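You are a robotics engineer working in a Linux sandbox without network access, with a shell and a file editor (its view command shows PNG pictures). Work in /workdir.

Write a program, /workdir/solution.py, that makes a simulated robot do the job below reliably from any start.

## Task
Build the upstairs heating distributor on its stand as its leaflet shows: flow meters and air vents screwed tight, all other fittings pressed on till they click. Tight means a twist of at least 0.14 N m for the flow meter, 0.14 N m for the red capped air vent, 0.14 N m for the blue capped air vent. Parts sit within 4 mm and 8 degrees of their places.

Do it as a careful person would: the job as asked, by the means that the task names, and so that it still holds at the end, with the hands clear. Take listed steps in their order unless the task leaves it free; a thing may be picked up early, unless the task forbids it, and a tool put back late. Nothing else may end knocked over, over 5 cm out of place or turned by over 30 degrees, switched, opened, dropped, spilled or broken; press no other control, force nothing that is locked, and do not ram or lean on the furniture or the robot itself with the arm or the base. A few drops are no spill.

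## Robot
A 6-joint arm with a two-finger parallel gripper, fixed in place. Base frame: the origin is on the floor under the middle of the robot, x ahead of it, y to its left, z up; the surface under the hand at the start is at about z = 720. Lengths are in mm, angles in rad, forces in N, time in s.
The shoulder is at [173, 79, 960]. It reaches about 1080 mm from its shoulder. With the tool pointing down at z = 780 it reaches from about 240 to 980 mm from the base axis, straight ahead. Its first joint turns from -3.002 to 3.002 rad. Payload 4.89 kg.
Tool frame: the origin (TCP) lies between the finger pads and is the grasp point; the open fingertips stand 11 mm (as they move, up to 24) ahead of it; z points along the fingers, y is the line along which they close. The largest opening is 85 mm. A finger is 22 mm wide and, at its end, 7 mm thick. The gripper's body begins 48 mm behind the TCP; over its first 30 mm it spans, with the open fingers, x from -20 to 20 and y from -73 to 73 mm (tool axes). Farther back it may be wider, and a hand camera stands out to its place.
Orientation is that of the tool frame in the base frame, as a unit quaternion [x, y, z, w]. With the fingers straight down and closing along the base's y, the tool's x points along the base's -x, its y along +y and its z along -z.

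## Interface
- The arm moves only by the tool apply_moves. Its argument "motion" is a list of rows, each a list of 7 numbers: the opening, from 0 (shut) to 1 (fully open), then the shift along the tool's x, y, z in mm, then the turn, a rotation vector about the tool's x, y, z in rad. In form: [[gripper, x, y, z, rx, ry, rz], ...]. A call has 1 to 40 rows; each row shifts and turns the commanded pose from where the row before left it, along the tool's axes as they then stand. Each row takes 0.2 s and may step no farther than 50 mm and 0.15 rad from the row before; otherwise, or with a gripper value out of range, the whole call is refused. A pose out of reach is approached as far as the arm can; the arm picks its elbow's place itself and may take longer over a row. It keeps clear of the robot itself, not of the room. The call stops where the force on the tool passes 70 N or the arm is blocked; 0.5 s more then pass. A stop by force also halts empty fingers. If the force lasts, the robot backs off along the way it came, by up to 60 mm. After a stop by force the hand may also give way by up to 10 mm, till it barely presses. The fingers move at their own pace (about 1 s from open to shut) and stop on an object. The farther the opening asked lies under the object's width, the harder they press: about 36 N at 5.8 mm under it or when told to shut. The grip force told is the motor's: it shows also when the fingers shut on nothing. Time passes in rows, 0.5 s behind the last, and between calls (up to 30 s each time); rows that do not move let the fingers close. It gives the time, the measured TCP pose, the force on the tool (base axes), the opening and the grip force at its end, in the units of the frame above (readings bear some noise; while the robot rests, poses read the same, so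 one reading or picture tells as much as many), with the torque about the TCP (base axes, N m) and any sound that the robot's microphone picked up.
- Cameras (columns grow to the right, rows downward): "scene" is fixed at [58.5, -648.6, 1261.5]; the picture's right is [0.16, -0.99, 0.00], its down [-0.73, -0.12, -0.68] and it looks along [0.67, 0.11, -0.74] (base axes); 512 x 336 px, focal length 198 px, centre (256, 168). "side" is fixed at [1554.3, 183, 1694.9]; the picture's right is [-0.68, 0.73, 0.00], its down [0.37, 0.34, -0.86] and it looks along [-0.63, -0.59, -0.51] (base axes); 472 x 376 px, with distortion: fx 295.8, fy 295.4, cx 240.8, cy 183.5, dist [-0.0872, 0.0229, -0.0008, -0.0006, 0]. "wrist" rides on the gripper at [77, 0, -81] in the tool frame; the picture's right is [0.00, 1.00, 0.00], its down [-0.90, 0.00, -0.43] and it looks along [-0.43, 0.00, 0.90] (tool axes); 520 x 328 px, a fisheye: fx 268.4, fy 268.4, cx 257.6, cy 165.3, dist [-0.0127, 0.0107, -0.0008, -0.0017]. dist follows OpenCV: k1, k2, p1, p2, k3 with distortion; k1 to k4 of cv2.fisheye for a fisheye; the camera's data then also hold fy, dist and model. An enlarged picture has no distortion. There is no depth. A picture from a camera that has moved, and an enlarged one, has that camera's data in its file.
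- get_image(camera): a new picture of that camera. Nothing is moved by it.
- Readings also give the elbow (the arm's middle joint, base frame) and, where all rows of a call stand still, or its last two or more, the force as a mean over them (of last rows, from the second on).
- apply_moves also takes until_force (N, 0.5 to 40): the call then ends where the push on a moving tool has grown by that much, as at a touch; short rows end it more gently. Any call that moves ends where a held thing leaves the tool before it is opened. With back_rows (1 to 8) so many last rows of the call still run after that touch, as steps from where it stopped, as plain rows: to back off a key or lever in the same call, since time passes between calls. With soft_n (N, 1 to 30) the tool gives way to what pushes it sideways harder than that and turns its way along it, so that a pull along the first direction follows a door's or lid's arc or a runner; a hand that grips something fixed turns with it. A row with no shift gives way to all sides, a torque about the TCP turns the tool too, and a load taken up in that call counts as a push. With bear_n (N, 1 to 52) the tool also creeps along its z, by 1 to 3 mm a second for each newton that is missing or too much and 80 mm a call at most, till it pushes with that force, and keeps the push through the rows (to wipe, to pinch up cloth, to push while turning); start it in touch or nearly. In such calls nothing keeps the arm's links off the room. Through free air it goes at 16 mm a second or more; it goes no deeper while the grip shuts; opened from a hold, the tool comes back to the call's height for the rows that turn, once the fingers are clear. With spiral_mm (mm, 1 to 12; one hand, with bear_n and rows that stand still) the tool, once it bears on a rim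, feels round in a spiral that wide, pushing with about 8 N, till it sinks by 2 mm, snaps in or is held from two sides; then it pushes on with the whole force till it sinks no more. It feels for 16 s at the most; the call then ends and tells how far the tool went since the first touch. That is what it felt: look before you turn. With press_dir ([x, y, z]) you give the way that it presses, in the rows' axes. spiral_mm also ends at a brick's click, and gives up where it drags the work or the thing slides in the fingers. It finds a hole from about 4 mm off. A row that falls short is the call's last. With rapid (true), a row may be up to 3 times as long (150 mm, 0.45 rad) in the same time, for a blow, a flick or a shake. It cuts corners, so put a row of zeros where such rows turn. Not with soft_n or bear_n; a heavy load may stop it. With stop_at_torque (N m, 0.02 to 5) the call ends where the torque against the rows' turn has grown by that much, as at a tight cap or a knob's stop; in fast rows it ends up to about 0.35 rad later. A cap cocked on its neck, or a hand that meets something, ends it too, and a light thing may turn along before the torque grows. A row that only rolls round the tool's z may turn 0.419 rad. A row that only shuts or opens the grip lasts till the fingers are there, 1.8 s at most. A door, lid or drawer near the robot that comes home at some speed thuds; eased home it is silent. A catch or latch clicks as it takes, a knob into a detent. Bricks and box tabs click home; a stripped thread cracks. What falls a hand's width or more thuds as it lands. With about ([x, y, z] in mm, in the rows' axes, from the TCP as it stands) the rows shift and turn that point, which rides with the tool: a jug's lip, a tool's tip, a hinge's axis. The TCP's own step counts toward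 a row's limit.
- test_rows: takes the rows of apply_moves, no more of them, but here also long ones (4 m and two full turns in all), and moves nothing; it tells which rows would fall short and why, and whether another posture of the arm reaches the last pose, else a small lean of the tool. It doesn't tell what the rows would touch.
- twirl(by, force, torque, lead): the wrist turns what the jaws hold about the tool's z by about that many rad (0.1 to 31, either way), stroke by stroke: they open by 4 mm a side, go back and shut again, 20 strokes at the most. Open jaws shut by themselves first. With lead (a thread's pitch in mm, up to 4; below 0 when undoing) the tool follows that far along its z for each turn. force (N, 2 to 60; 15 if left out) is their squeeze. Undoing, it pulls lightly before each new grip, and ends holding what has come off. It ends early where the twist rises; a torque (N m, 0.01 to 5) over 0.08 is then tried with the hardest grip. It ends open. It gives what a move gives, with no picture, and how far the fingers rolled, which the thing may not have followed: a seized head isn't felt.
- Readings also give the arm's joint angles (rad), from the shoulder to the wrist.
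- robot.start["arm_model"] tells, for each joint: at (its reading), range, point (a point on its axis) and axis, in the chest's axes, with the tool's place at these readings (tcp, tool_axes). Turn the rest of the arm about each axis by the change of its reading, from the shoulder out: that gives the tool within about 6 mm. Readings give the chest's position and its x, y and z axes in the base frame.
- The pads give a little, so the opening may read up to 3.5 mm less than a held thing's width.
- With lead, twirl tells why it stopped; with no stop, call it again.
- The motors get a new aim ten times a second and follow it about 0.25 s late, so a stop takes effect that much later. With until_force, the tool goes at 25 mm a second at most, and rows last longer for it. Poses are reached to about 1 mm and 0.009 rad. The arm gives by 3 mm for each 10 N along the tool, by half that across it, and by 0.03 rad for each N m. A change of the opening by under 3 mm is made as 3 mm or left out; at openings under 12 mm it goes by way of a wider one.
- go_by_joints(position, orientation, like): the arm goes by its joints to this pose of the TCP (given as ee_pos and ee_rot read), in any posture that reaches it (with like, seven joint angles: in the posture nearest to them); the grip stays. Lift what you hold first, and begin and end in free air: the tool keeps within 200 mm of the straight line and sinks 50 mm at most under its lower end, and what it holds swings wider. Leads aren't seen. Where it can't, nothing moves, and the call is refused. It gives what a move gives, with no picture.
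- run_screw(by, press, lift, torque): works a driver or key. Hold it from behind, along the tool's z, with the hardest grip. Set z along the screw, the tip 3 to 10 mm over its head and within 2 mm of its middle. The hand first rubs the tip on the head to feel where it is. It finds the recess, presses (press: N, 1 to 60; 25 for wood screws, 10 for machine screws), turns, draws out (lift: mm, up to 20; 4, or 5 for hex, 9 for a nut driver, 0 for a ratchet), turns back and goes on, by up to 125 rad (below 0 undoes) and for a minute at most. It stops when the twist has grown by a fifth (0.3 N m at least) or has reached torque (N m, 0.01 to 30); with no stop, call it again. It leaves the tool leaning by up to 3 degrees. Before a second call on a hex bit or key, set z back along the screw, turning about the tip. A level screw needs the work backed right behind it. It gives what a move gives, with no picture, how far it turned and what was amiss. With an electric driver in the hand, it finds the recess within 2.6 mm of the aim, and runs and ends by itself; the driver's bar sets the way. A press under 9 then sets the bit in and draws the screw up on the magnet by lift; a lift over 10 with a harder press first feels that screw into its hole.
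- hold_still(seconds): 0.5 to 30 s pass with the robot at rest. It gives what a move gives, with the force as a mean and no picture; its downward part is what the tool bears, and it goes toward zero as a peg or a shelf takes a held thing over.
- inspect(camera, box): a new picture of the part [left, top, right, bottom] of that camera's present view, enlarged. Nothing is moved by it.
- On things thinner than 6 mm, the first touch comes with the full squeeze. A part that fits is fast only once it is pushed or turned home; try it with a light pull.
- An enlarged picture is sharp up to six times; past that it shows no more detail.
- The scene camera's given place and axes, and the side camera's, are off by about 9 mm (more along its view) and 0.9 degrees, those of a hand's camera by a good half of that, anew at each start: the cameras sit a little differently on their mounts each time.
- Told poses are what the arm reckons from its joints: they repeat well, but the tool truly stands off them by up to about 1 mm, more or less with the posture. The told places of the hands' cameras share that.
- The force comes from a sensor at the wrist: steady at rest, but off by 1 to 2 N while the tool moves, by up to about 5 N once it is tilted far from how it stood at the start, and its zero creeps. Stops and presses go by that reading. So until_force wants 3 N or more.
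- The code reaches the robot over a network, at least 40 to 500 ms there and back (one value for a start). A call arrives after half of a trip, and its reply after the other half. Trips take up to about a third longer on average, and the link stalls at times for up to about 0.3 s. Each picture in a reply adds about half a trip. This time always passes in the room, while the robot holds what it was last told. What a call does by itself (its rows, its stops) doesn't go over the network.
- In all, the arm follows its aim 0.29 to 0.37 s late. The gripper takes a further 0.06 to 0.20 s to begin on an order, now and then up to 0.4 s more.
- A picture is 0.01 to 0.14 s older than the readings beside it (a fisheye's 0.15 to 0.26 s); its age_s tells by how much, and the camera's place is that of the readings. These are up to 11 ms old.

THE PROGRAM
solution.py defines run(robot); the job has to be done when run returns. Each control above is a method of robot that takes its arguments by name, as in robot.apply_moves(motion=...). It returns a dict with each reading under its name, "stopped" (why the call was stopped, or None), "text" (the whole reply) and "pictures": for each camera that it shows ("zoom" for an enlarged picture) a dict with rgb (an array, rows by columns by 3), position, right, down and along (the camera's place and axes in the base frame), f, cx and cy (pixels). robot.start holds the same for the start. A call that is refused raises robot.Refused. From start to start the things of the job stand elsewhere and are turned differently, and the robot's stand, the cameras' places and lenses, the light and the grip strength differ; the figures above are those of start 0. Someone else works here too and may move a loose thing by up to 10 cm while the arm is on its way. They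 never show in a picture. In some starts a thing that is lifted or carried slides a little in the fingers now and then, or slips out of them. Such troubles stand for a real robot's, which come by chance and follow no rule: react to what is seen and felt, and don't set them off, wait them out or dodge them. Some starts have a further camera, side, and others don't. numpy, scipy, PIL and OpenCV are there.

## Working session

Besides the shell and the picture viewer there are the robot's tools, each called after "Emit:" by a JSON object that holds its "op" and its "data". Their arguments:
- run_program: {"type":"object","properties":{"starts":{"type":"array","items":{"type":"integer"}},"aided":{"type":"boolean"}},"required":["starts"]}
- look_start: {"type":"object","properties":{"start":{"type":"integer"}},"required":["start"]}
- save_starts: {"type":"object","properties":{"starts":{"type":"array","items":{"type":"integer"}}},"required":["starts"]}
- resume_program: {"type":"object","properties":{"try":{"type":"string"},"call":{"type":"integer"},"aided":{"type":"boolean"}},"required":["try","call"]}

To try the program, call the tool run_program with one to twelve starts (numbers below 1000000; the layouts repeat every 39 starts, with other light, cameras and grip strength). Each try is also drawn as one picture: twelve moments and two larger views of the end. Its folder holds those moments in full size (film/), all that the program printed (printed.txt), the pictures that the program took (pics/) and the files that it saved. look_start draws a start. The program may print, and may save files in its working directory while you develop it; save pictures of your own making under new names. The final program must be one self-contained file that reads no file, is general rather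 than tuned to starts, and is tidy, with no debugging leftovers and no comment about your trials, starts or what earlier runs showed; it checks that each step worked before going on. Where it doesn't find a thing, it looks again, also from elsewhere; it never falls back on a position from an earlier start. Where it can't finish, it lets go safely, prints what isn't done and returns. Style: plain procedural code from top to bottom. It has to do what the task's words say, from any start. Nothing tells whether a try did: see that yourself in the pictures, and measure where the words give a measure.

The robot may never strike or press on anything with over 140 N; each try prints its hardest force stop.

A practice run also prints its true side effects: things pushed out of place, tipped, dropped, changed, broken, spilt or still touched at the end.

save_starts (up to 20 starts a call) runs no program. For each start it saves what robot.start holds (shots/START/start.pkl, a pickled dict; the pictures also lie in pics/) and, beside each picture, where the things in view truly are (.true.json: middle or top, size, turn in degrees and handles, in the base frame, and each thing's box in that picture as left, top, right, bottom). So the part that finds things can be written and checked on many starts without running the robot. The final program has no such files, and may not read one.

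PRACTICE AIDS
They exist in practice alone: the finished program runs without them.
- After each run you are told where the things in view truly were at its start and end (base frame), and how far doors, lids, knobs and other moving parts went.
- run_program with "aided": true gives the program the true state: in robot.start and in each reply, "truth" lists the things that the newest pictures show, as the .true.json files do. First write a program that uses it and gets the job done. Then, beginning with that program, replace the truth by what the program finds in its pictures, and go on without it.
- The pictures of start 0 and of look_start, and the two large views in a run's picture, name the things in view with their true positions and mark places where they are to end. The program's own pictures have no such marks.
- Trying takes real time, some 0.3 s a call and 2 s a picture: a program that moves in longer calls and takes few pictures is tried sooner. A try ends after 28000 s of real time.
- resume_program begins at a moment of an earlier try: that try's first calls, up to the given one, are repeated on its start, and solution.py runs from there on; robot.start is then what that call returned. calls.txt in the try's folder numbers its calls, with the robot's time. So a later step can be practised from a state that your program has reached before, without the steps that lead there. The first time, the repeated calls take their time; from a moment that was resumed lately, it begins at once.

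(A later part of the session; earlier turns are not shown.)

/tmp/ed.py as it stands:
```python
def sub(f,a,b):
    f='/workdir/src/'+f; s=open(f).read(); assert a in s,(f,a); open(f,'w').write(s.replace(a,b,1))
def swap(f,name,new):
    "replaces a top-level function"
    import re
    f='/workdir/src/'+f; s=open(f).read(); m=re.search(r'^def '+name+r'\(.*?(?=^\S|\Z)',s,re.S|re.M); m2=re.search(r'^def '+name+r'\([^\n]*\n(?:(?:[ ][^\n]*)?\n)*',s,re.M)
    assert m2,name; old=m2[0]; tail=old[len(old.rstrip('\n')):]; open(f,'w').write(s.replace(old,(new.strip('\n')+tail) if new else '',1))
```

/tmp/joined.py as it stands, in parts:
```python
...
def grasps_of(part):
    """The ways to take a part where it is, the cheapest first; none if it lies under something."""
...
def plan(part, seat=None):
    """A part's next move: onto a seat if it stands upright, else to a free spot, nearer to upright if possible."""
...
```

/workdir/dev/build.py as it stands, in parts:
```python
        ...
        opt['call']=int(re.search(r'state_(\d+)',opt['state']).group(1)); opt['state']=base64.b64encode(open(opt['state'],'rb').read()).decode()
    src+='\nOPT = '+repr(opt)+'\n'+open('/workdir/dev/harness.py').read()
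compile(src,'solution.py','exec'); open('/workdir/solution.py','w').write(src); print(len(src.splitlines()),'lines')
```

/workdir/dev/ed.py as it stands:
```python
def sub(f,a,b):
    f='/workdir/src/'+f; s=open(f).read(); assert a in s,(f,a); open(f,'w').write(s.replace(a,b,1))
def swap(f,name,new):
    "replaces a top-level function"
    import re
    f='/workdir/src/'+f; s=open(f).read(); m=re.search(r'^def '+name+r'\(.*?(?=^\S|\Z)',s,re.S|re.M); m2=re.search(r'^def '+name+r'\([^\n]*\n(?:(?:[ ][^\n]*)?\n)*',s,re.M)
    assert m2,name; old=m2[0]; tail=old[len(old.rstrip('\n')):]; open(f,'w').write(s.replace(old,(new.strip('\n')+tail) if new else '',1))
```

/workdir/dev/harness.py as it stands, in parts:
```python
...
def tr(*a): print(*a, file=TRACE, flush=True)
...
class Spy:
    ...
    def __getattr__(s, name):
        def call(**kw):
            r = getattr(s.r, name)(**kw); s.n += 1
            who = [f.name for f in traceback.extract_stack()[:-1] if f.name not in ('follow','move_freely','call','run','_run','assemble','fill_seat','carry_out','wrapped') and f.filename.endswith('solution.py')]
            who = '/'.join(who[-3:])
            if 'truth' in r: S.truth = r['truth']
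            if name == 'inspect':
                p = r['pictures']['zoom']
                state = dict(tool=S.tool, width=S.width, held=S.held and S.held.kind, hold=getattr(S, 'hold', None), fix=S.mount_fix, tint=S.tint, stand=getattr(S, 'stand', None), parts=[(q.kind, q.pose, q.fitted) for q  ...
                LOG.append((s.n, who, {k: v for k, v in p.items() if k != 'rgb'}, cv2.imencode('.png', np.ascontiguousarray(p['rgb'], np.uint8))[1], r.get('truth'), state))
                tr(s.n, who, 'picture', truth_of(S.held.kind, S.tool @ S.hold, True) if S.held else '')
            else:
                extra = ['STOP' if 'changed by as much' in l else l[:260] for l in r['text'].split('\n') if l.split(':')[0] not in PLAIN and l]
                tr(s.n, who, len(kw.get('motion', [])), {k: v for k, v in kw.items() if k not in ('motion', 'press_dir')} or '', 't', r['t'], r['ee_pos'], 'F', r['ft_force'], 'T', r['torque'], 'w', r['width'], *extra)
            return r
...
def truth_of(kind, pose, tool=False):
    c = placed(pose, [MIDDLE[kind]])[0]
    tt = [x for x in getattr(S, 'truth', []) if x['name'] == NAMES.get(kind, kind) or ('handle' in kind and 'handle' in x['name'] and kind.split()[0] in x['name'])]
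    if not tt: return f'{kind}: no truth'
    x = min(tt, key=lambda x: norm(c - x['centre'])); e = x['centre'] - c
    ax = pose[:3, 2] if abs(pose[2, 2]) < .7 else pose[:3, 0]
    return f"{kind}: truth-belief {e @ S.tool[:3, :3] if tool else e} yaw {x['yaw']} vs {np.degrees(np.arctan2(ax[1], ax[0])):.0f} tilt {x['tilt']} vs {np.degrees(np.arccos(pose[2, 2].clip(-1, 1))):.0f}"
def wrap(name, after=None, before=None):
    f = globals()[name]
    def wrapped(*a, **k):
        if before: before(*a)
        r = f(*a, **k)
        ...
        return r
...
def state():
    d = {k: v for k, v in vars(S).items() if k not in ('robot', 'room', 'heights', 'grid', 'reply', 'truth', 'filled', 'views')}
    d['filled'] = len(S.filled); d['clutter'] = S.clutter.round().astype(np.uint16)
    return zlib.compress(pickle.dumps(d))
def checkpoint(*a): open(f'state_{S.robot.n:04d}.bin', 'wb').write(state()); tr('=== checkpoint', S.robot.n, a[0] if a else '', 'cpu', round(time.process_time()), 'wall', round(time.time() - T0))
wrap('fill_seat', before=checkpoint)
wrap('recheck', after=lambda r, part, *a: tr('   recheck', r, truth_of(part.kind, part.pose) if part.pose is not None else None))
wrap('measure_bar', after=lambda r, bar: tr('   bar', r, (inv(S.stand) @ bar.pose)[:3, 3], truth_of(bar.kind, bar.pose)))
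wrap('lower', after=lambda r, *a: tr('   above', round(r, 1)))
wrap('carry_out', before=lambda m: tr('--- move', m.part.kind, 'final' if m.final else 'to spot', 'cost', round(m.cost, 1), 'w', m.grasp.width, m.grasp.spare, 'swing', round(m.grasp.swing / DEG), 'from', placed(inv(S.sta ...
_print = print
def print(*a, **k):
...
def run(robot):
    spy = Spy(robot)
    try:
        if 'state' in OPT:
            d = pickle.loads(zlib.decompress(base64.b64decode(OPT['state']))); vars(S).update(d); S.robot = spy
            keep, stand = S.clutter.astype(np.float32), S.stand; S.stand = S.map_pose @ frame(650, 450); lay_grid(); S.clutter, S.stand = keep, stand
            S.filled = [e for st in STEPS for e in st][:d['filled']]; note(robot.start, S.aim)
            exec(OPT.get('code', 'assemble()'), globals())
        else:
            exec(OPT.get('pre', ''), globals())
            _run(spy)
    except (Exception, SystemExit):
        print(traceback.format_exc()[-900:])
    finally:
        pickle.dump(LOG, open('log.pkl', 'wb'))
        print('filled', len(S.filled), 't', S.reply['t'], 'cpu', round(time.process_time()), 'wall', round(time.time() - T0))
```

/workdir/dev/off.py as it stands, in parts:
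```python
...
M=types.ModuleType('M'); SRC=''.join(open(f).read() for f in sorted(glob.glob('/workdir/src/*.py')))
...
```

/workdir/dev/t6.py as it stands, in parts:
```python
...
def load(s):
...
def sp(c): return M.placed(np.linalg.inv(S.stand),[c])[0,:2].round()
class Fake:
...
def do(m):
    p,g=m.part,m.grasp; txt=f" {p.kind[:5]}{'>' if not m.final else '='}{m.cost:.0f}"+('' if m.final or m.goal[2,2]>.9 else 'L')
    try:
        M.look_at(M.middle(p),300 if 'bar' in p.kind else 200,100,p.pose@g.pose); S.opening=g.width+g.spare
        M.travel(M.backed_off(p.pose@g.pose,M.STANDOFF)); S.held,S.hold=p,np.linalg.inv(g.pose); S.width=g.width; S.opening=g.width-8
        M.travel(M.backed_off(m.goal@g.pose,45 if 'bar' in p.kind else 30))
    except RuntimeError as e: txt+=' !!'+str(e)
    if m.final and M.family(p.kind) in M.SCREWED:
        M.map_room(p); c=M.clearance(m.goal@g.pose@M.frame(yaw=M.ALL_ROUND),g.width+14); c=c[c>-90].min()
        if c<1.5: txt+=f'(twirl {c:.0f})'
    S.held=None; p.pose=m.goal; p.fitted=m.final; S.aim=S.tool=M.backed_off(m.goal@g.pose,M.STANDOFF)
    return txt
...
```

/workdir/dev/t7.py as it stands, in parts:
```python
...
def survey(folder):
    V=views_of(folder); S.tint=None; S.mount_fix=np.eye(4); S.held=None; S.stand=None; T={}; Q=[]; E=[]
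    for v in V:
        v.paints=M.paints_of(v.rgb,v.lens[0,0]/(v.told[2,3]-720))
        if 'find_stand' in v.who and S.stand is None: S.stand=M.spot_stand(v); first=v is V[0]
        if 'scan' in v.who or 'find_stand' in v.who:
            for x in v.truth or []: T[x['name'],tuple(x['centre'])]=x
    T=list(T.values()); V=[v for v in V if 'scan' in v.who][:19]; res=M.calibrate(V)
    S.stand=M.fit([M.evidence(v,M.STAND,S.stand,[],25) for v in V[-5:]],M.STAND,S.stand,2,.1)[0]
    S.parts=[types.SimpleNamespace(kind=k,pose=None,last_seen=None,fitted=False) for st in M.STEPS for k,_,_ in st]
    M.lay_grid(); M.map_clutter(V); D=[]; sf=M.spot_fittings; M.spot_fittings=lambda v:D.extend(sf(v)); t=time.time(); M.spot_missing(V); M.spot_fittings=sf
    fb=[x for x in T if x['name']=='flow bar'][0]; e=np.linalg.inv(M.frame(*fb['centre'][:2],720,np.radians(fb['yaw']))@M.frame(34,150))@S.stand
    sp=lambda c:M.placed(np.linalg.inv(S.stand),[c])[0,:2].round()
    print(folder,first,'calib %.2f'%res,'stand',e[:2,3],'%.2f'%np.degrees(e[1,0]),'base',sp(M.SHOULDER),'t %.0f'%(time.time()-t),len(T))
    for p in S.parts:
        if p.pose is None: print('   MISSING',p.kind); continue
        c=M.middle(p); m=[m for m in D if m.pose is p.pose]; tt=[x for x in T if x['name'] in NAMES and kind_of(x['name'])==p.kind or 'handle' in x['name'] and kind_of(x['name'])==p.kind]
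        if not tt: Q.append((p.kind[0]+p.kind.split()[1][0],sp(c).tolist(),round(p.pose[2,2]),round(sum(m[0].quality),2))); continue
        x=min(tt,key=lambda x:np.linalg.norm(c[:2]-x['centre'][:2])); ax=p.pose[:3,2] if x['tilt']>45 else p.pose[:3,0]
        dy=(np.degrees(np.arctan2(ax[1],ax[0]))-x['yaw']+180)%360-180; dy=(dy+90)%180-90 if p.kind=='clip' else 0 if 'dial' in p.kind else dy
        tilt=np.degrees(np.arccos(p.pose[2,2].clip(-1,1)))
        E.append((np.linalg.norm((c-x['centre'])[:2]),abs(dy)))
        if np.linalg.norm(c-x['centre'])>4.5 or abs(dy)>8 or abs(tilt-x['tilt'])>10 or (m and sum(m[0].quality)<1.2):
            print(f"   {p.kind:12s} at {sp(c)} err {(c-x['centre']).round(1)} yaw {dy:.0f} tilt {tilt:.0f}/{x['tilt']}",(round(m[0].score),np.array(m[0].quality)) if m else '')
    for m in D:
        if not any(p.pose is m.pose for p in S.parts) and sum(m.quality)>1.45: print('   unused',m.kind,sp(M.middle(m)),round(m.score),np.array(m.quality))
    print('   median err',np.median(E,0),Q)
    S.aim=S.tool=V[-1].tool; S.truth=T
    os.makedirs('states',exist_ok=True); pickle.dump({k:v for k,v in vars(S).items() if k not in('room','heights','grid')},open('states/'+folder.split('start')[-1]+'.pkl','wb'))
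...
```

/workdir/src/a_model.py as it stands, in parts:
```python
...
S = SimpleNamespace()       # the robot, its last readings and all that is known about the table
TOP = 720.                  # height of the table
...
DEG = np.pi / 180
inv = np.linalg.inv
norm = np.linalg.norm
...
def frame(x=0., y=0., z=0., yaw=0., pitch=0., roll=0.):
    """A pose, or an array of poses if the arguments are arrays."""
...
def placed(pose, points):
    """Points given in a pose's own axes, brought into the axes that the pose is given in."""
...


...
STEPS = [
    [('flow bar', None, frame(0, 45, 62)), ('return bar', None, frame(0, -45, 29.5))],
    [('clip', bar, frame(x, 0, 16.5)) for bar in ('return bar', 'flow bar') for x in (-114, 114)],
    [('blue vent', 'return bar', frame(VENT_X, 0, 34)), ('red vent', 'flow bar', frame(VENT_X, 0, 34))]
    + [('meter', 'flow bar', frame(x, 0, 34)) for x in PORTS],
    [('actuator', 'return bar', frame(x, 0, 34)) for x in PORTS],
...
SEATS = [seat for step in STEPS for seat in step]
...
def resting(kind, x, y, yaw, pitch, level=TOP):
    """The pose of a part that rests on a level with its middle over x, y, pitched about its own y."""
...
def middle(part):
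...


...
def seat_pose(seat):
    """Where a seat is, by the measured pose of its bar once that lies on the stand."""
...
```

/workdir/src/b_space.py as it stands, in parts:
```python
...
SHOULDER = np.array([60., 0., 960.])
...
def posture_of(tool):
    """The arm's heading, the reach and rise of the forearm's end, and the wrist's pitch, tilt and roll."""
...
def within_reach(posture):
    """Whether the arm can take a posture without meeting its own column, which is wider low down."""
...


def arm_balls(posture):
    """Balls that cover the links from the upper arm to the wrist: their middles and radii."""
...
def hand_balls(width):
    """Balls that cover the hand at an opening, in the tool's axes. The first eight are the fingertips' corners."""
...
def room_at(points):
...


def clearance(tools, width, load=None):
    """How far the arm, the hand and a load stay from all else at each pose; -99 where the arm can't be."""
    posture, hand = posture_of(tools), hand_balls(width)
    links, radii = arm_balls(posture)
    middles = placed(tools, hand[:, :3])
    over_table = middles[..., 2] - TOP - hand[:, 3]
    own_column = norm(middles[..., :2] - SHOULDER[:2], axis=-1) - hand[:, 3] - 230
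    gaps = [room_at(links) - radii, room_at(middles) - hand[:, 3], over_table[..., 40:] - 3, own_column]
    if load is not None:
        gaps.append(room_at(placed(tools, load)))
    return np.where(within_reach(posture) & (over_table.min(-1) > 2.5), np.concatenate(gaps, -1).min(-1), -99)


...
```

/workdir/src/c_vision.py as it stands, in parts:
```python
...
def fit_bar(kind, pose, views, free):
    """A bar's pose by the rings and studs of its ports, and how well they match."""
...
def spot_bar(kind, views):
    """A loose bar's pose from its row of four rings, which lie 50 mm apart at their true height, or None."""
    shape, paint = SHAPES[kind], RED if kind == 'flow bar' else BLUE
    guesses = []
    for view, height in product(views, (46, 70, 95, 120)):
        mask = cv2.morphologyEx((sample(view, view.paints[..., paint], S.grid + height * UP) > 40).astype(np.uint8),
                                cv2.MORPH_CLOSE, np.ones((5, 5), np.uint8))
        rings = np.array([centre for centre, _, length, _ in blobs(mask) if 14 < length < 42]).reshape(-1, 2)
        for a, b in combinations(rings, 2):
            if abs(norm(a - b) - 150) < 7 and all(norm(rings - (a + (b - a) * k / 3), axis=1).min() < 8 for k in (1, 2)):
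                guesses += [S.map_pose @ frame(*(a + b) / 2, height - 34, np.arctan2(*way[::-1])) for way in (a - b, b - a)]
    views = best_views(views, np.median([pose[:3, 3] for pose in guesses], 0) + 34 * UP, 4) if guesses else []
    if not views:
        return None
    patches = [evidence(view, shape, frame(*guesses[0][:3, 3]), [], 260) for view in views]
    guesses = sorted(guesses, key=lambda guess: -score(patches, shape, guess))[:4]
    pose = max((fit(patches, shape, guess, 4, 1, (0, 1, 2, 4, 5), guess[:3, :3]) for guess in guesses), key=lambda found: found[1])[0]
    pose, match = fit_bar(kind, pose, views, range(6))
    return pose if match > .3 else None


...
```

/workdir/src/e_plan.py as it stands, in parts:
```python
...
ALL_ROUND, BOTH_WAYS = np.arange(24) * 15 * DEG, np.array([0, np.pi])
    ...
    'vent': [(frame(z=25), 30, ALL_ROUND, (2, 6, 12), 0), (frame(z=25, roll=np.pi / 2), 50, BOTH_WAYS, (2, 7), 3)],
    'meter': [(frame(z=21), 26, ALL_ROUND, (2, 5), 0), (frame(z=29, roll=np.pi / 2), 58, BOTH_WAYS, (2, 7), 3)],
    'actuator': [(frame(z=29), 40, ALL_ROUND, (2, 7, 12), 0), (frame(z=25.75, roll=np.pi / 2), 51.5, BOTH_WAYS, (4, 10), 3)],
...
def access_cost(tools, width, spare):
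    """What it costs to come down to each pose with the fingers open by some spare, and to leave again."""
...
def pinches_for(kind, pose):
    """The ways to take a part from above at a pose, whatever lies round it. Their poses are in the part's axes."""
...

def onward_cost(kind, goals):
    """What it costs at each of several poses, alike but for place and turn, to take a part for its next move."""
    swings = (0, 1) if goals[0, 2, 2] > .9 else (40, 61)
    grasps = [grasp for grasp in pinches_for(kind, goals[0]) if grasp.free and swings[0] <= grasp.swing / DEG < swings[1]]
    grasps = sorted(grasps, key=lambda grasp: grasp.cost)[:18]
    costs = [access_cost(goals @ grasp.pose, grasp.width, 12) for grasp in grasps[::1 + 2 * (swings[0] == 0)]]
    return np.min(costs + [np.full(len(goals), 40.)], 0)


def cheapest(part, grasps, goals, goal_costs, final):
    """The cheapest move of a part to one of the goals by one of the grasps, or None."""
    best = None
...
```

```bash
cd /workdir && python - <<'EOF'
import sys; sys.path.insert(0,'dev')
from ed import *
s=open('dev/harness.py').read()
s=s.replace("""    d['filled'] = len(S.filled); d['clutter']""","""    d['clutter']""")
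s=s.replace("""tr('=== checkpoint', S.robot.n, a[0] if a else '',""","""tr('=== checkpoint', S.robot.n, a[0][0] if a else '',""")
s=s.replace("""tr('   recheck', r, truth_of""","""tr('   recheck', r is not None, truth_of""")
s=s.replace("""after=lambda r, bar: tr('   bar', r, (inv(S.stand) @ bar.pose)[:3, 3], truth_of(bar.kind, bar.pose)))""","""after=lambda r, bar, seat: bar.pose is not None and tr('   bar', r, (inv(S.stand) @ bar.pose)[:3, 3], truth_of(bar.kind, bar.pose)))
wrap('search', after=lambda r, part: tr('!!! search', part.kind, part.pose is not None and (placed(inv(S.stand), [middle(part)])[0], truth_of(part.kind, part.pose))))""")
s=s.replace("before=lambda m: tr(","before=lambda m, view: tr(")
s=s.replace("""S.filled = [e for st in STEPS for e in st][:d['filled']]; note""","""note""")
s=s.replace("""print('filled', len(S.filled),""","""print('filled', sum(p.fitted for p in S.parts),""")
s=s.replace("'fill_seat','carry_out','wrapped'","'fill_seat','carry_out','wrapped','persist','<lambda>','advance','move_part'")
open('dev/harness.py','w').write(s)
sub('c_vision.py',"""    pose, match = fit_bar(kind, pose, views, range(6))
    return pose if match > .3 else None""","""    level = frame(*pose[:3, 3], np.arctan2(pose[1, 0], pose[0, 0]))
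    pose, match = max(fit_bar(kind, level, views, (0, 1, 2, 5)), fit_bar(kind, pose, views, range(6)),
                      key=lambda found: found[1] + .1 * (found[0][2, 2] > .9999))
    return pose if match > .3 else None""")
EOF
(OMP_NUM_THREADS=1 timeout 550 python dev/t6.py 0 1 2 3 4 5 -v > /tmp/a.txt 2>&1 &) ; OMP_NUM_THREADS=1 timeout 550 python dev/t6.py 6 8 9 10 11 -v > /tmp/b.txt 2>&1; sleep 20; cat /tmp/a.txt /tmp/b.txt
```

```text
0: 42 moves; travel 318 cpu 37  | flow =0 | retur=0 | clip=2 | clip=3 | clip=4 | clip>16 clip=2 | blue >15 blue =0 | red v>17 red v=0 | meter>14 meter=0 | meter>30L meter>14 meter=0(twirl -4) | meter>30L meter>29L meter>29L meter>29L meter>29L | meter>29L meter>29L meter>29L meter>29L meter>29L | actua>13 actua=0 | actua>14 actua=0 | actua>22 actua=0 | actua>31L actua>13 actua=0 | blue >34L blue >15 blue =1 | red h>18 red h=0 | blue =0 | red d=0
1: 40 moves; travel 339 cpu 30  RESCUE clip>15 | flow =0 | retur=1 | clip=2 | clip=2 | clip=4 | clip=8 | blue >34L blue >19 blue =0 | red v>32L red v>16 red v=0 | meter>16 meter=0 | meter>18 meter=0(twirl -4) | meter>18 meter=0(twirl -4) | meter>30L meter>30L meter>30L meter>30L meter>30L | actua>14 actua=0 | actua>18 actua=0 | actua>29L actua>14 actua=0 | actua>30L actua>13 actua=0 | blue >15 blue =1 | red h>18 red h=0 | blue =1 | red d=1
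2: 45 moves; travel 362 cpu 34  RESCUE clip>14 RESCUE blue >13 | flow =0 | retur=0 | clip=2 | clip=2 | clip=2 | clip=8 | blue >30L blue >18 blue =0 | red v>15 red v=0 | meter>15 meter=0 | meter>15 meter=0(twirl -4) | meter>29L meter>14 meter=0(twirl -4) | meter>65L meter>29L meter>29L meter>29L meter>29L | actua>13 actua=0 | actua>13 actua=0 | actua>30L actua>13 actua=0 | actua>34L actua>13 actua=0 | blue >31L blue >16 blue =1 | red h>31L red h>31L red h>31L red h>31L red h>31L | blue =0 | red d=0
3: 42 moves; travel 329 cpu 38  | flow =1 | retur=6 | clip=2 | clip=7 | clip=9 | clip=34 | blue >20 blue =0 | red v>33L red v>15 red v=0 | meter>29L meter>29L meter>29L meter>29L meter>29L | meter>29L meter>17 meter=0 | meter>30L meter>14 meter=0(twirl -4) | meter>31L meter>14 meter=0(twirl -4) | actua>14 actua=0 | actua>15 actua=0 | actua>13 actua=0 | actua>34L actua>13 actua=0 | blue >32L blue >19 blue =1 | red h>31L red h>21 red h=0 | blue =0 | red d=0
4: 41 moves; travel 319 cpu 33  | flow =1 | retur=0 | clip=2 | clip=2 | clip=3 | clip>14 clip=2 | blue >15 blue =0 | red v>32L red v>30L red v>30L red v>30L red v>30L | meter>14 meter=0 | meter>14 meter=0(twirl -4) | meter>15 meter=0(twirl -4) | meter>31L meter>15 meter=0(twirl -4) | actua>13 actua=0 | actua>14 actua=0 | actua>14 actua=0 | actua>33L actua>15 actua=0 | blue >16 blue =1 | red h>37L red h>31L red h>31L red h>31L red h>31L | blue =0 | red d=0
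6: 37 moves; travel 325 cpu 30  RESCUE clip>12 | flow =0 | retur=1 | clip=2 | clip=2 | clip=2 | clip=3 | blue >15 blue =0 | red v>18 red v=0 | meter>17 meter=0 | meter>20 meter=0(twirl -4) | meter>29L meter>13 meter=0(twirl -4) | meter>30L meter>13 meter=0(twirl -4) | actua>13 actua=0 | actua>15 actua=0 | actua>30L actua>13 actua=0 | actua>30L actua>13 actua=0 | blue >15 blue =1 | red h>16 red h=0 | blue =7 | red d=1
8: 42 moves; travel 303 cpu 34  RESCUE clip>18 RESCUE blue >31L RESCUE meter>61L | flow =0 | retur=0 | clip=2 | clip=2 | clip=2 | clip=2 | blue >15 blue =0 | red v>15 red v=0 | meter>14 meter=0 | meter>15 meter=0(twirl -4) | meter>29L meter>29L meter>29L meter>29L meter>29L | meter>29L meter>29L meter>29L meter>29L meter>29L | actua>15 actua=0 | actua>19 actua=0 | actua>13 actua=0 | actua>30L actua>13 actua=0 | blue >31L blue >18 blue =2 | red h=5 | blue =0 | red d=0
9: 39 moves; travel 354 cpu 32  RESCUE clip>17 RESCUE red h>20 | flow =0 | retur=0 | clip=2 | clip=2 | clip=2 | clip>17 clip=2 | blue >20 blue =0 | red v>16 red v=0 | meter>31L meter>15 meter=0 | meter>31L meter>15 meter=0(twirl -4) | meter>33L meter>14 meter=0(twirl -4) | meter>34L meter>14 meter=0(twirl -4) | actua>14 actua=0 | actua>15 actua=0 | actua>13 actua=0 | actua>29L actua>13 actua=0 | blue >16 blue =1 | red h=0 | blue =1 | red d=0
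10: 44 moves; travel 301 cpu 41  | flow =0 | retur=0 | clip=2 | clip=2 | clip=2 | clip=2 | blue >30L blue >18 blue =0 | red v>30L red v>15 red v=0 | meter>15 meter=0 | meter>30L meter>29L meter>29L meter>29L meter>29L | meter>29L meter>29L meter>29L meter>29L meter>29L | meter>29L meter>29L meter>29L meter>29L meter>29L | actua>13 actua=0 | actua>13 actua=0 | actua>17 actua=0 | actua>30L actua>13 actua=0 | blue >15 blue =1 | red h>15 red h=0 | blue =0 | red d=0
11: 40 moves; travel 339 cpu 30  RESCUE clip>12 RESCUE actua>23 | flow =0 | retur=0 | clip=2 | clip=2 | clip=3 | clip=4 | blue >15 blue =0 | red v>30L red v>15 red v=0 | meter>14 meter=0 | meter>14 meter=0(twirl -4) | meter>15 meter=0(twirl -4) | meter>30L meter>29L meter>29L meter>29L meter>29L | actua=0 | actua>21 actua=0 | actua>30L actua>13 actua=0 | actua>30L actua>13 actua=0 | blue >17 blue =1 | red h>34L red h>17 red h=0 | blue =0 | red d=0
```

```bash
cd /workdir && ls runs/017_start4 | head -20; grep -h "lead" runs/017_start*/trace.txt runs/015_start*/trace.txt | cut -c1-330 | sed 's/  */ /g' | awk 'NR%3==0' | head -24
```

```text
calls.txt
film
film.png
log.pkl
pics
printed.txt
solution.py
state_0044.bin
state_0057.bin
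state_0078.bin
state_0090.bin
state_0138.bin
state_0150.bin
state_0170.bin
state_0219.bin
state_0267.bin
state_0293.bin
state_0320.bin
state_0347.bin
state_0387.bin
200 screw_on 0 {'by': 31, 'force': 15, 'torque': 0.2, 'lead': 2} t 680.2 [493.9, -643.8, 855.7] F [-0.3, -1.1, 0.4] T [0.15, -0.02, 0.0] w 44.9 fingers rolled: 1.431 strokes: 3 stopped: the twist at the wrist rose to the torque asked for
257 screw_on 0 {'by': 31, 'force': 15, 'torque': 0.2, 'lead': 2} t 814.6 [508.6, -401.3, 863.3] F [0.9, -1.0, 0.5] T [0.12, 0.15, -0.01] w 38.0 fingers rolled: 16.406 strokes: 6
286 screw_on 0 {'by': 31, 'force': 15, 'torque': 0.2, 'lead': 2} t 997.0 [545.3, -367.1, 860.6] F [0.3, -0.7, 1.2] T [0.08, 0.04, -0.02] w 38.4 fingers rolled: 2.269 strokes: 3 stopped: the twist at the wrist rose to the torque asked for
290 screw_on 0 {'by': 31, 'force': 15, 'torque': 0.2, 'lead': 2} t 778.5 [705.3, -175.0, 860.8] F [-1.2, -0.7, 0.8] T [0.11, -0.17, 0.02] w 38.4 fingers rolled: 18.588 strokes: 8 stopped: the twist at the wrist rose to the torque asked for
383 screw_on 0 {'by': 31, 'force': 15, 'torque': 0.2, 'lead': 2} t 1186.5 [705.7, -323.4, 862.1] F [-0.9, 0.1, 0.8] T [0.01, -0.15, 0.02] w 38.0 fingers rolled: 17.628 strokes: 7
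221 screw_on 0 {'by': 31, 'force': 15, 'torque': 0.2, 'lead': 2} t 785.9 [637.2, -273.2, 855.5] F [-0.2, -0.9, 0.4] T [0.15, -0.03, -0.02] w 44.8 fingers rolled: 18.692 strokes: 8 stopped: the twist at the wrist rose to the torque asked for
```

```bash
cd /workdir && cat > /tmp/d1.py <<'EOF'
import sys; sys.path.insert(0,'dev')
from t6 import *
load('10'); S.robot=Fake(); S.opening=85; M.picture=lambda half: None; M.bare_table=lambda v,g: np.zeros(g.shape[:2],bool)
for p in [p for p in S.parts if p.kind=='meter']:
    for k in range(3):
        m=M.plan(p,M.seat_pose(M.SEATS[8])); g=M.grasps_of(p)
        print(sp(M.middle(p)),p.pose[:3,2],'best swing<61:',[(round(x.swing/M.DEG),round(x.cost,1),x.free) for x in g if x.swing<61*M.DEG][:6],'->',round(m.cost,1),m.goal[:3,2],m.grasp.swing/M.DEG,m.grasp.width)
        p.pose=m.goal
        if m.goal[2,2]>.9: break
EOF
OMP_NUM_THREADS=1 python /tmp/d1.py
```

```text
[ 367. -137.] [ 0.7  -0.71  0.  ] best swing<61: [(60, np.float64(4.7), False), (52, np.float64(4.9), False), (45, np.float64(5.3), False), (38, np.float64(7.1), False)] -> 30.8 [ 0.25 -0.97  0.  ] 97.5 26
[320. 180.] [ 0.25 -0.97  0.  ] best swing<61: [(60, np.float64(0.4), True), (52, np.float64(0.7), True), (60, np.float64(1.1), True), (60, np.float64(1.2), True), (60, np.float64(1.2), True), (52, np.float64(1.4), True)] -> 14.4 [0. 0. 1.] 59.99999999999999 26
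[272.  93.] [-0.99  0.11  0.  ] best swing<61: [(60, np.float64(4.7), False), (52, np.float64(4.9), False), (45, np.float64(7.6), False)] -> 29.6 [-0.92 -0.4   0.  ] 90.0 26
[290. 100.] [-0.92 -0.4   0.  ] best swing<61: [(60, np.float64(0.5), True), (60, np.float64(1.2), True), (60, np.float64(32.2), True)] -> 29.5 [-0.92 -0.4   0.  ] 90.0 26
[300. 100.] [-0.92 -0.4   0.  ] best swing<61: [(60, np.float64(0.4), True), (60, np.float64(1.2), True), (60, np.float64(32.2), True)] -> 29.5 [-0.92 -0.4   0.  ] 90.0 26
[282. -99.] [0.44 0.9  0.  ] best swing<61: [(60, np.float64(0.4), True), (52, np.float64(0.7), True), (60, np.float64(1.2), True), (52, np.float64(1.4), True), (45, np.float64(1.9), True), (60, np.float64(2.7), True)] -> 14.8 [0. 0. 1.] 37.5 26
[ 416. -215.] [0.95 0.31 0.  ] best swing<61: [] -> 32.5 [0.21 0.98 0.  ] 127.5 26
[450.  90.] [0.21 0.98 0.  ] best swing<61: [(60, np.float64(0.4), True), (60, np.float64(0.4), True), (52, np.float64(0.7), True), (52, np.float64(0.7), True), (60, np.float64(1.2), True), (60, np.float64(1.2), True)] -> 13.3 [0. 0. 1.] 52.5 26
```

```bash
cd /workdir && python - <<'EOF'
import sys; sys.path.insert(0,'dev')
from ed import *
swap('b_space.py','clearance','''
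def off_table(tools, width):
    """Whether the hand stays off the table at each pose; the fingertips may come closest."""
    hand = hand_balls(width)
    heights = placed(tools, hand[:, :3])[..., 2] - TOP - hand[:, 3]
    return (heights.min(-1) > 2.5) & (heights[..., 40:].min(-1) > 6)


def clearance(tools, width, load=None):
    """How far the arm, the hand and a load stay from all else at each pose; -99 where the arm can't be."""
    posture, hand = posture_of(tools), hand_balls(width)
    links, radii = arm_balls(posture)
    middles = placed(tools, hand[:, :3])
    own_column = norm(middles[..., :2] - SHOULDER[:2], axis=-1) - hand[:, 3] - 230
    gaps = [room_at(links) - radii, room_at(middles) - hand[:, 3], (middles[..., 2] - TOP - hand[:, 3])[..., 40:], own_column]
    if load is not None:
        gaps.append(room_at(placed(tools, load)))
    return np.where(within_reach(posture) & off_table(tools, width), np.concatenate(gaps, -1).min(-1), -99)
''')
swap('e_plan.py','onward_cost','''
def onward_cost(kind, goals):
    """What it costs at each of several poses, alike but for place and turn, to take a part for its next move."""
    upright = resting(kind, 0, 0, 0, 0)
    most = 1 if goals[0, 2, 2] > .9 else 61
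    grasps = [grasp for grasp in pinches_for(kind, goals[0]) if grasp.free and grasp.swing < most * DEG
              and off_table(np.array([goals[0], upright]) @ grasp.pose, grasp.width + 12).all()]
    grasps = sorted(grasps, key=lambda grasp: grasp.cost)[:16]
    costs = [access_cost(goals @ grasp.pose, grasp.width, 12) + (grasp.swing / (45 * DEG)) ** 2 for grasp in grasps]
    return np.min(costs + [np.full(len(goals), 40.)], 0)
''')
sub('e_plan.py',"""    'meter': [(frame(z=21), 26, ALL_ROUND, (2, 5), 0), (frame""","""    'meter': [(frame(z=21), 26, ALL_ROUND, (1,), 0), (frame(z=21), 26, ALL_ROUND, (6,), -1),
              (frame""")
EOF
sed -i 's/if c<1.5: txt/if c<-1.5: txt/' dev/t6.py
(OMP_NUM_THREADS=1 timeout 550 python dev/t6.py 0 1 2 3 4 5 -v > /tmp/a.txt 2>&1 &) ; OMP_NUM_THREADS=1 timeout 550 python dev/t6.py 6 8 9 10 11 -v > /tmp/b.txt 2>&1; sleep 45; cat /tmp/a.txt /tmp/b.txt
```

```text
0: 38 moves; travel 344 cpu 40  | flow =0 | retur=0 | clip=2 | clip=3 | clip=4 | clip>16 clip=2 | blue >15 blue =0 | red v>17 red v=0 | meter>13 meter=0 | meter>31L meter>13 meter=0(twirl -4) | meter>31L meter>12 meter=0(twirl -4) | meter>37L meter>12 meter=0(twirl -4) | actua>13 actua=0 | actua>14 actua=0 | actua>22 actua=0 | actua>32L actua>13 actua=0 | blue >36L blue >15 blue =1 | red h>17 red h=0 | blue =0 | red d=0
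1: 38 moves; travel 335 cpu 43  RESCUE clip>15 | flow =0 | retur=1 | clip=2 | clip=2 | clip=4 | clip=8 | blue >36L blue >15 blue =0 | red v>33L red v>15 red v=0 | meter>15 meter=0 | meter>16 meter=0(twirl -4) | meter>17 meter=0(twirl -4) | meter>31L meter>13 meter=0(twirl -4) | actua>14 actua=0 | actua>18 actua=0 | actua>31L actua>13 actua=0 | actua>31L actua>13 actua=0 | blue >15 blue =1 | red h>16 red h=0 | blue =1 | red d=1
2: 41 moves; travel 376 cpu 45  RESCUE clip>14 RESCUE blue >13 | flow =0 | retur=0 | clip=2 | clip=2 | clip=2 | clip=8 | blue >31L blue >15 blue =0 | red v>15 red v=0 | meter>13 meter=0 | meter>14 meter=0(twirl -4) | meter>30L meter>13 meter=0(twirl -4) | meter>65L meter>12 meter=0(twirl -4) | actua>13 actua=0 | actua>13 actua=0 | actua>32L actua>13 actua=0 | actua>36L actua>13 actua=0 | blue >33L blue >16 blue =1 | red h>32L red h>15 red h=0 | blue =0 | red d=0
3: 40 moves; travel 356 cpu 45  | flow =1 | retur=6 | clip=2 | clip=7 | clip=9 | clip=34 | blue >20 blue =0 | red v>34L red v>15 red v=0 | meter>30L meter>12 meter=0 | meter>30L meter>13 meter=0(twirl -4) | meter>32L meter>13 meter=0(twirl -4) | meter>32L meter>13 meter=0(twirl -4) | actua>13 actua=0 | actua>15 actua=0 | actua>13 actua=0 | actua>35L actua>13 actua=0 | blue >34L blue >16 blue =1 | red h>33L red h>15 red h=0 | blue =0 | red d=0
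4: 37 moves; travel 326 cpu 40  | flow =1 | retur=0 | clip=2 | clip=2 | clip=3 | clip>14 clip=2 | blue >15 blue =0 | red v>34L red v>16 red v=0 | meter>13 meter=0 | meter>13 meter=0(twirl -4) | meter>13 meter=0(twirl -4) | meter>31L meter>12 meter=0(twirl -4) | actua>13 actua=0 | actua>13 actua=0 | actua>14 actua=0 | actua>37L actua>13 actua=0 | blue >16 blue =1 | red h>38L red h>15 red h=0 | blue =0 | red d=1
6: 37 moves; travel 333 cpu 39  RESCUE clip>12 | flow =0 | retur=1 | clip=2 | clip=2 | clip=2 | clip=3 | blue >15 blue =0 | red v>18 red v=0 | meter>16 meter=0 | meter>19 meter=0(twirl -4) | meter>30L meter>12 meter=0(twirl -4) | meter>31L meter>12 meter=0(twirl -4) | actua>13 actua=0 | actua>15 actua=0 | actua>31L actua>13 actua=0 | actua>31L actua>13 actua=0 | blue >15 blue =1 | red h>16 red h=0 | blue =7 | red d=1
8: 38 moves; travel 325 cpu 42  RESCUE clip>18 RESCUE blue >32L RESCUE meter>36L | flow =0 | retur=0 | clip=2 | clip=2 | clip=2 | clip=2 | blue >15 blue =0 | red v>15 red v=0 | meter>13 meter=0 | meter>14 meter=0(twirl -4) | meter>30L meter>12 meter=0(twirl -4) | meter>31L meter>13 meter=0(twirl -4) | actua>15 actua=0 | actua>19 actua=0 | actua>13 actua=0 | actua>31L actua>13 actua=0 | blue >33L blue >16 blue =2 | red h=5 | blue =0 | red d=0
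9: 39 moves; travel 352 cpu 43  RESCUE clip>17 RESCUE red h>18 | flow =0 | retur=0 | clip=2 | clip=2 | clip=2 | clip>17 clip=2 | blue >20 blue =0 | red v>15 red v=0 | meter>31L meter>13 meter=0 | meter>32L meter>14 meter=0(twirl -4) | meter>33L meter>13 meter=0(twirl -4) | meter>36L meter>14 meter=0(twirl -4) | actua>14 actua=0 | actua>15 actua=0 | actua>13 actua=0 | actua>31L actua>13 actua=0 | blue >16 blue =1 | red h=0 | blue =1 | red d=0
10: 38 moves; travel 330 cpu 40  | flow =0 | retur=0 | clip=2 | clip=2 | clip=2 | clip=2 | blue >31L blue >15 blue =0 | red v>32L red v>15 red v=0 | meter>14 meter=0 | meter>30L meter>13 meter=0(twirl -4) | meter>31L meter>13 meter=0(twirl -4) | meter>33L meter>14 meter=0(twirl -4) | actua>13 actua=0 | actua>13 actua=0 | actua>17 actua=0 | actua>31L actua>13 actua=0 | blue >15 blue =1 | red h>15 red h=0 | blue =0 | red d=0
11: 38 moves; travel 350 cpu 38  RESCUE clip>12 RESCUE actua>23 | flow =0 | retur=0 | clip=2 | clip=2 | clip=3 | clip=4 | blue >15 blue =0 | red v>31L red v>15 red v=0 | meter>13 meter=0 | meter>13 meter=0(twirl -4) | meter>14 meter=0(twirl -4) | meter>30L meter>12 meter=0(twirl -4) | actua=0 | actua>21 actua=0 | actua>31L actua>13 actua=0 | actua>31L actua>13 actua=0 | blue >16 blue =1 | red h>36L red h>16 red h=0 | blue =0 | red d=0
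```

```bash
cd /workdir && python - <<'EOF'
s=open('dev/t7.py').read()
s=s.replace("    print('   median err'","    pickle.dump([(m.kind,sp(M.middle(m)),m.score,m.quality,any(p.pose is m.pose for p in S.parts),m.pose[2,2]) for m in D],open('states/D'+folder.split('start')[-1]+'.pkl','wb'))\n    print('   median err'")
open('dev/t7.py','w').write(s)
EOF
(OMP_NUM_THREADS=1 timeout 570 python dev/t7.py runs/014_start{0,1,2,3,4,5} > /tmp/a.txt 2>&1 &) ; OMP_NUM_THREADS=1 timeout 550 python dev/t7.py runs/014_start{6,8,9,10,11} > /tmp/b.txt 2>&1; sleep 45; cat /tmp/a.txt /tmp/b.txt | cut -c1-220
```

```text
runs/014_start0 True calib 0.32 stand [-2.07 -0.38] 0.12 base [   8. -717.] t 25 16
   return bar   at [ -34. -214.] err [0.9 1.4 4.6] yaw 0 tilt 0/0 
   median err [1.6  0.36] [('bh', [-287.0, 90.0], 0, np.float64(1.95)), ('rh', [-325.0, -122.0], 0, np.float64(1.87)), ('bd', [-337.0, 29.0], 1, np.float64(1.68)), ('rd', [-385.0, -240.0], 1, np.float64(1.71))]
runs/014_start1 True calib 0.27 stand [-0.17  0.76] -0.03 base [-108.  648.] t 27 16
   return bar   at [ -34. -214.] err [ 0.1 -0.9  4.8] yaw 0 tilt 0/0 
   median err [0.9  1.09] [('bh', [-402.0, 3.0], 0, np.float64(1.92)), ('rh', [-446.0, 207.0], 0, np.float64(1.87)), ('bd', [-296.0, 16.0], 1, np.float64(1.68)), ('rd', [-346.0, -204.0], 1, np.float64(1.7))]
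runs/014_start2 True calib 0.38 stand [0.66 1.07] -0.07 base [-110.  647.] t 26 16
   median err [0.79 0.6 ] [('bh', [-428.0, 154.0], 0, np.float64(1.92)), ('rh', [-396.0, -72.0], 0, np.float64(1.89)), ('bd', [-234.0, 45.0], 1, np.float64(1.84)), ('rd', [-300.0, -98.0], 1, np.float64(1.74))]
runs/014_start3 True calib 0.29 stand [-2.15  0.24] 0.05 base [-55. 647.] t 23 16
   clip         at [ -61. -203.] err [233.1 173.9   0.5] yaw -34 tilt 180/0 (487, array([0.41, 0.91]))
   unused clip [-439.  215.] 1379 [0.5  0.98]
   median err [1.34 0.76] [('bh', [-312.0, 10.0], 0, np.float64(1.91)), ('rh', [-352.0, 117.0], 0, np.float64(1.88)), ('bd', [-370.0, -26.0], 1, np.float64(1.66)), ('rd', [-386.0, -99.0], 1, np.float64(1.73))]
runs/014_start4 True calib 0.33 stand [ 0.38 -0.19] -0.05 base [-250. -600.] t 23 16
   flow bar     at [ -34. -151.] err [-0.7 -0.2  4.7] yaw -0 tilt 0/0 
   return bar   at [ -34. -214.] err [-0.7 -0.3  5. ] yaw 0 tilt 0/0 
   actuator     at [141. 123.] err [-0.5 -0.5  0. ] yaw 90 tilt 90/91 (2308, array([0.74, 1.  ]))
   unused red handle [ 450. -208.] 901 [0.51 0.96]
   median err [0.99 0.77] [('bh', [-423.0, -158.0], 0, np.float64(1.94)), ('rh', [-266.0, 21.0], 0, np.float64(1.9)), ('bd', [-299.0, -235.0], 1, np.float64(1.67)), ('rd', [-265.0, -75.0], 1, np.float64(1.64))]
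runs/014_start5 True calib 0.31 stand [0.52 1.08] -0.17 base [-260.  596.] t 21 16
   median err [1.11 0.81] [('bh', [-473.0, 45.0], 0, np.float64(1.92)), ('rh', [-383.0, -78.0], 0, np.float64(1.87)), ('bd', [-381.0, 65.0], 1, np.float64(1.78)), ('rd', [-284.0, 94.0], 1, np.float64(1.72))]
runs/014_start6 True calib 0.30 stand [-0.67  0.39] -0.12 base [-59. 647.] t 28 16
   flow bar     at [ -34. -150.] err [-0.8 -0.7  4.4] yaw -0 tilt 0/0 
   median err [0.96 0.78] [('bh', [-360.0, -5.0], 0, np.float64(1.92)), ('rh', [-290.0, 153.0], 0, np.float64(1.9)), ('bd', [-208.0, -83.0], 1, np.float64(1.71)), ('rd', [-108.0, 126.0], 1, np.float64(1.83))]
runs/014_start8 True calib 0.29 stand [ 0.54 -0.42] 0.05 base [-108.  598.] t 25 16
   flow bar     at [ -35. -150.] err [ 0.7 -0.5  5.2] yaw -0 tilt 0/0 
   unused actuator [-261.  344.] 3041 [0.91 0.62]
   median err [1.09 0.62] [('bh', [-356.0, 199.0], 0, np.float64(1.92)), ('rh', [-242.0, 92.0], 1, np.float64(1.78)), ('bd', [-324.0, 116.0], 1, np.float64(1.64)), ('rd', [-381.0, -120.0], 1, np.float64(1.62))]
runs/014_start9 True calib 0.31 stand [0.34 0.69] -0.06 base [-59. 647.] t 26 16
   return bar   at [ -34. -213.] err [-0.6  0.7  4.8] yaw 0 tilt 0/0 
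   median err [1.42 1.01] [('bh', [-402.0, 86.0], 0, np.float64(1.92)), ('rh', [-260.0, -45.0], 0, np.float64(1.94)), ('bd', [-288.0, -223.0], 1, np.float64(1.63)), ('rd', [-284.0, 100.0], 1, np.float64(1.61))]
runs/014_start10 True calib 0.37 stand [-0.76  2.11] 0.12 base [-156.  596.] t 24 16
   meter        at [ 416. -215.] err [-2.2  1.7  0. ] yaw 82 tilt 90/91 (1378, array([0.76, 0.82]))
   median err [2.04 0.56] [('bh', [-418.0, -41.0], 0, np.float64(1.92)), ('rh', [-409.0, 75.0], 0, np.float64(1.9)), ('bd', [-296.0, -101.0], 1, np.float64(1.71)), ('rd', [-335.0, -207.0], 1, np.float64(1.73))]
runs/014_start11 True calib 0.31 stand [0.72 0.64] -0.03 base [-159.  547.] t 27 16
   return bar   at [ -34. -214.] err [-0.1 -0.1  5. ] yaw -0 tilt 0/0 
   unused actuator [-179.  322.] 3286 [0.84 0.64]
   median err [0.77 0.95] [('bh', [-298.0, -188.0], 0, np.float64(1.73)), ('rh', [-143.0, -104.0], 0, np.float64(1.89)), ('bd', [-379.0, 18.0], 1, np.float64(1.61)), ('rd', [-415.0, -235.0], 1, np.float64(1.66))]
```

```bash
cd /workdir && python - <<'EOF'
import pickle,glob,numpy as np,collections
U=collections.defaultdict(list);F=collections.defaultdict(list)
for f in glob.glob('states/D*.pkl'):
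    for k,p,s,q,used,zz in pickle.load(open(f,'rb')):
        (U if used else F)[k].append((round(s),round(q[0],2),round(q[1],2),p.tolist(),round(zz,1),f[8:-4]))
for k in U:
    a=np.array([u[:3] for u in U[k]]); print(k,'min',a.min(0),'med',np.median(a,0),'max',a.max(0))
    print('   low',[tuple(map(lambda x: float(x) if isinstance(x,np.floating) else x,u)) for u in sorted(U[k])[:2]])
    for u in sorted(F[k],key=lambda u:-u[1]-u[2])[:5]: print('     F',*u)
EOF
```

```text
actuator min [1.801e+03 5.800e-01 9.200e-01] med [2.12e+03 7.10e-01 1.00e+00] max [2.655e+03 8.500e-01 1.000e+00]
   low [(1801, 0.58, 1.0, [234.0, 177.0], 0.0, '8'), (1820, 0.6, 1.0, [312.0, -140.0], 0.0, '8')]
     F 3041 0.91 0.62 [-261.0, 344.0] 0.0 8
     F 3286 0.84 0.64 [-179.0, 322.0] 0.0 11
     F 3600 0.78 0.66 [161.0, 334.0] 0.0 9
     F 3118 0.85 0.55 [-167.0, 353.0] 0.0 10
     F 2817 0.8 0.59 [203.0, 316.0] 0.0 11
red dial min [1.555e+03 6.500e-01 8.500e-01] med [1.71e+03 7.70e-01 9.50e-01] max [1.988e+03 8.600e-01 9.800e-01]
   low [(1555, 0.75, 0.89, [-265.0, -75.0], 1.0, '4'), (1561, 0.65, 0.97, [-381.0, -120.0], 1.0, '8')]
     F 1060 0.36 0.83 [649.0, -43.0] 0.4 6
     F 902 0.36 0.83 [650.0, -43.0] 0.4 1
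     F 1110 0.58 0.59 [218.0, 214.0] 1.0 10
     F 881 0.35 0.81 [646.0, -43.0] 0.4 11
     F 1124 0.65 0.44 [25.0, 197.0] 1.0 8
red vent min [1.626e+03 7.000e-01 9.700e-01] med [1.678e+03 7.500e-01 9.900e-01] max [1.811e+03 8.200e-01 1.000e+00]
   low [(1626, 0.7, 0.99, [379.0, -220.0], 0.0, '6'), (1628, 0.73, 0.99, [452.0, -72.0], 0.0, '1')]
clip min [4.87e+02 3.50e-01 8.60e-01] med [1.261e+03 5.800e-01 1.000e+00] max [1.72e+03 8.20e-01 1.00e+00]
   low [(487, 0.41, 0.91, [-61.0, -203.0], -1.0, '3'), (871, 0.35, 0.99, [-372.0, 246.0], 1.0, '5')]
     F 1379 0.5 0.98 [-439.0, 215.0] 1.0 3
     F 2481 0.59 0.8 [649.0, 67.0] 1.0 6
     F 1987 0.6 0.77 [632.0, 66.0] 1.0 2
     F 1753 0.5 0.82 [637.0, 66.0] 1.0 5
     F 2002 0.54 0.77 [654.0, 65.0] 1.0 2
blue dial min [1.439e+03 6.200e-01 9.500e-01] med [1.586e+03 7.000e-01 9.800e-01] max [2.247e+03 8.400e-01 1.000e+00]
   low [(1439, 0.62, 0.99, [-379.0, 18.0], 1.0, '11'), (1531, 0.65, 0.99, [-324.0, 116.0], 1.0, '8')]
     F 1223 0.7 0.32 [-183.0, 209.0] 1.0 2
     F 881 0.4 0.34 [-45.0, 198.0] 1.0 6
red handle min [1.189e+03 7.800e-01 9.600e-01] med [1.382e+03 8.900e-01 1.000e+00] max [1.565e+03 9.400e-01 1.000e+00]
   low [(1189, 0.78, 1.0, [-242.0, 92.0], 1.0, '8'), (1238, 0.87, 1.0, [-325.0, -122.0], 0.0, '0')]
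     F 901 0.51 0.96 [450.0, -208.0] 0.0 4
     F 836 0.48 0.96 [451.0, -138.0] 0.0 4
     F 856 0.5 0.93 [450.0, -208.0] 0.0 6
     F 902 0.49 0.94 [450.0, -207.0] 0.0 9
     F 887 0.49 0.94 [451.0, -208.0] 0.0 2
blue handle min [1.16e+03 7.30e-01 9.60e-01] med [1.456e+03 9.500e-01 9.800e-01] max [1.758e+03 9.600e-01 1.000e+00]
   low [(1160, 0.73, 1.0, [-298.0, -188.0], 0.0, '11'), (1403, 0.94, 0.98, [-402.0, 86.0], 0.0, '9')]
blue vent min [1.21e+03 5.10e-01 9.80e-01] med [1.41e+03 5.50e-01 1.00e+00] max [1.777e+03 6.100e-01 1.000e+00]
   low [(1210, 0.52, 0.99, [-297.0, -109.0], 0.0, '9'), (1335, 0.58, 1.0, [-369.0, 6.0], 0.0, '4')]
meter min [9.41e+02 6.40e-01 8.20e-01] med [1.1765e+03 7.2000e-01 1.0000e+00] max [1.51e+03 8.30e-01 1.00e+00]
   low [(941, 0.67, 0.99, [326.0, -112.0], 0.0, '1'), (1026, 0.7, 0.98, [344.0, -36.0], 0.0, '1')]
     F 378 0.54 0.79 [453.0, -136.0] 1.0 9
     F 349 0.53 0.71 [452.0, -149.0] 1.0 3
     F 361 0.5 0.74 [452.0, -138.0] 1.0 5
```

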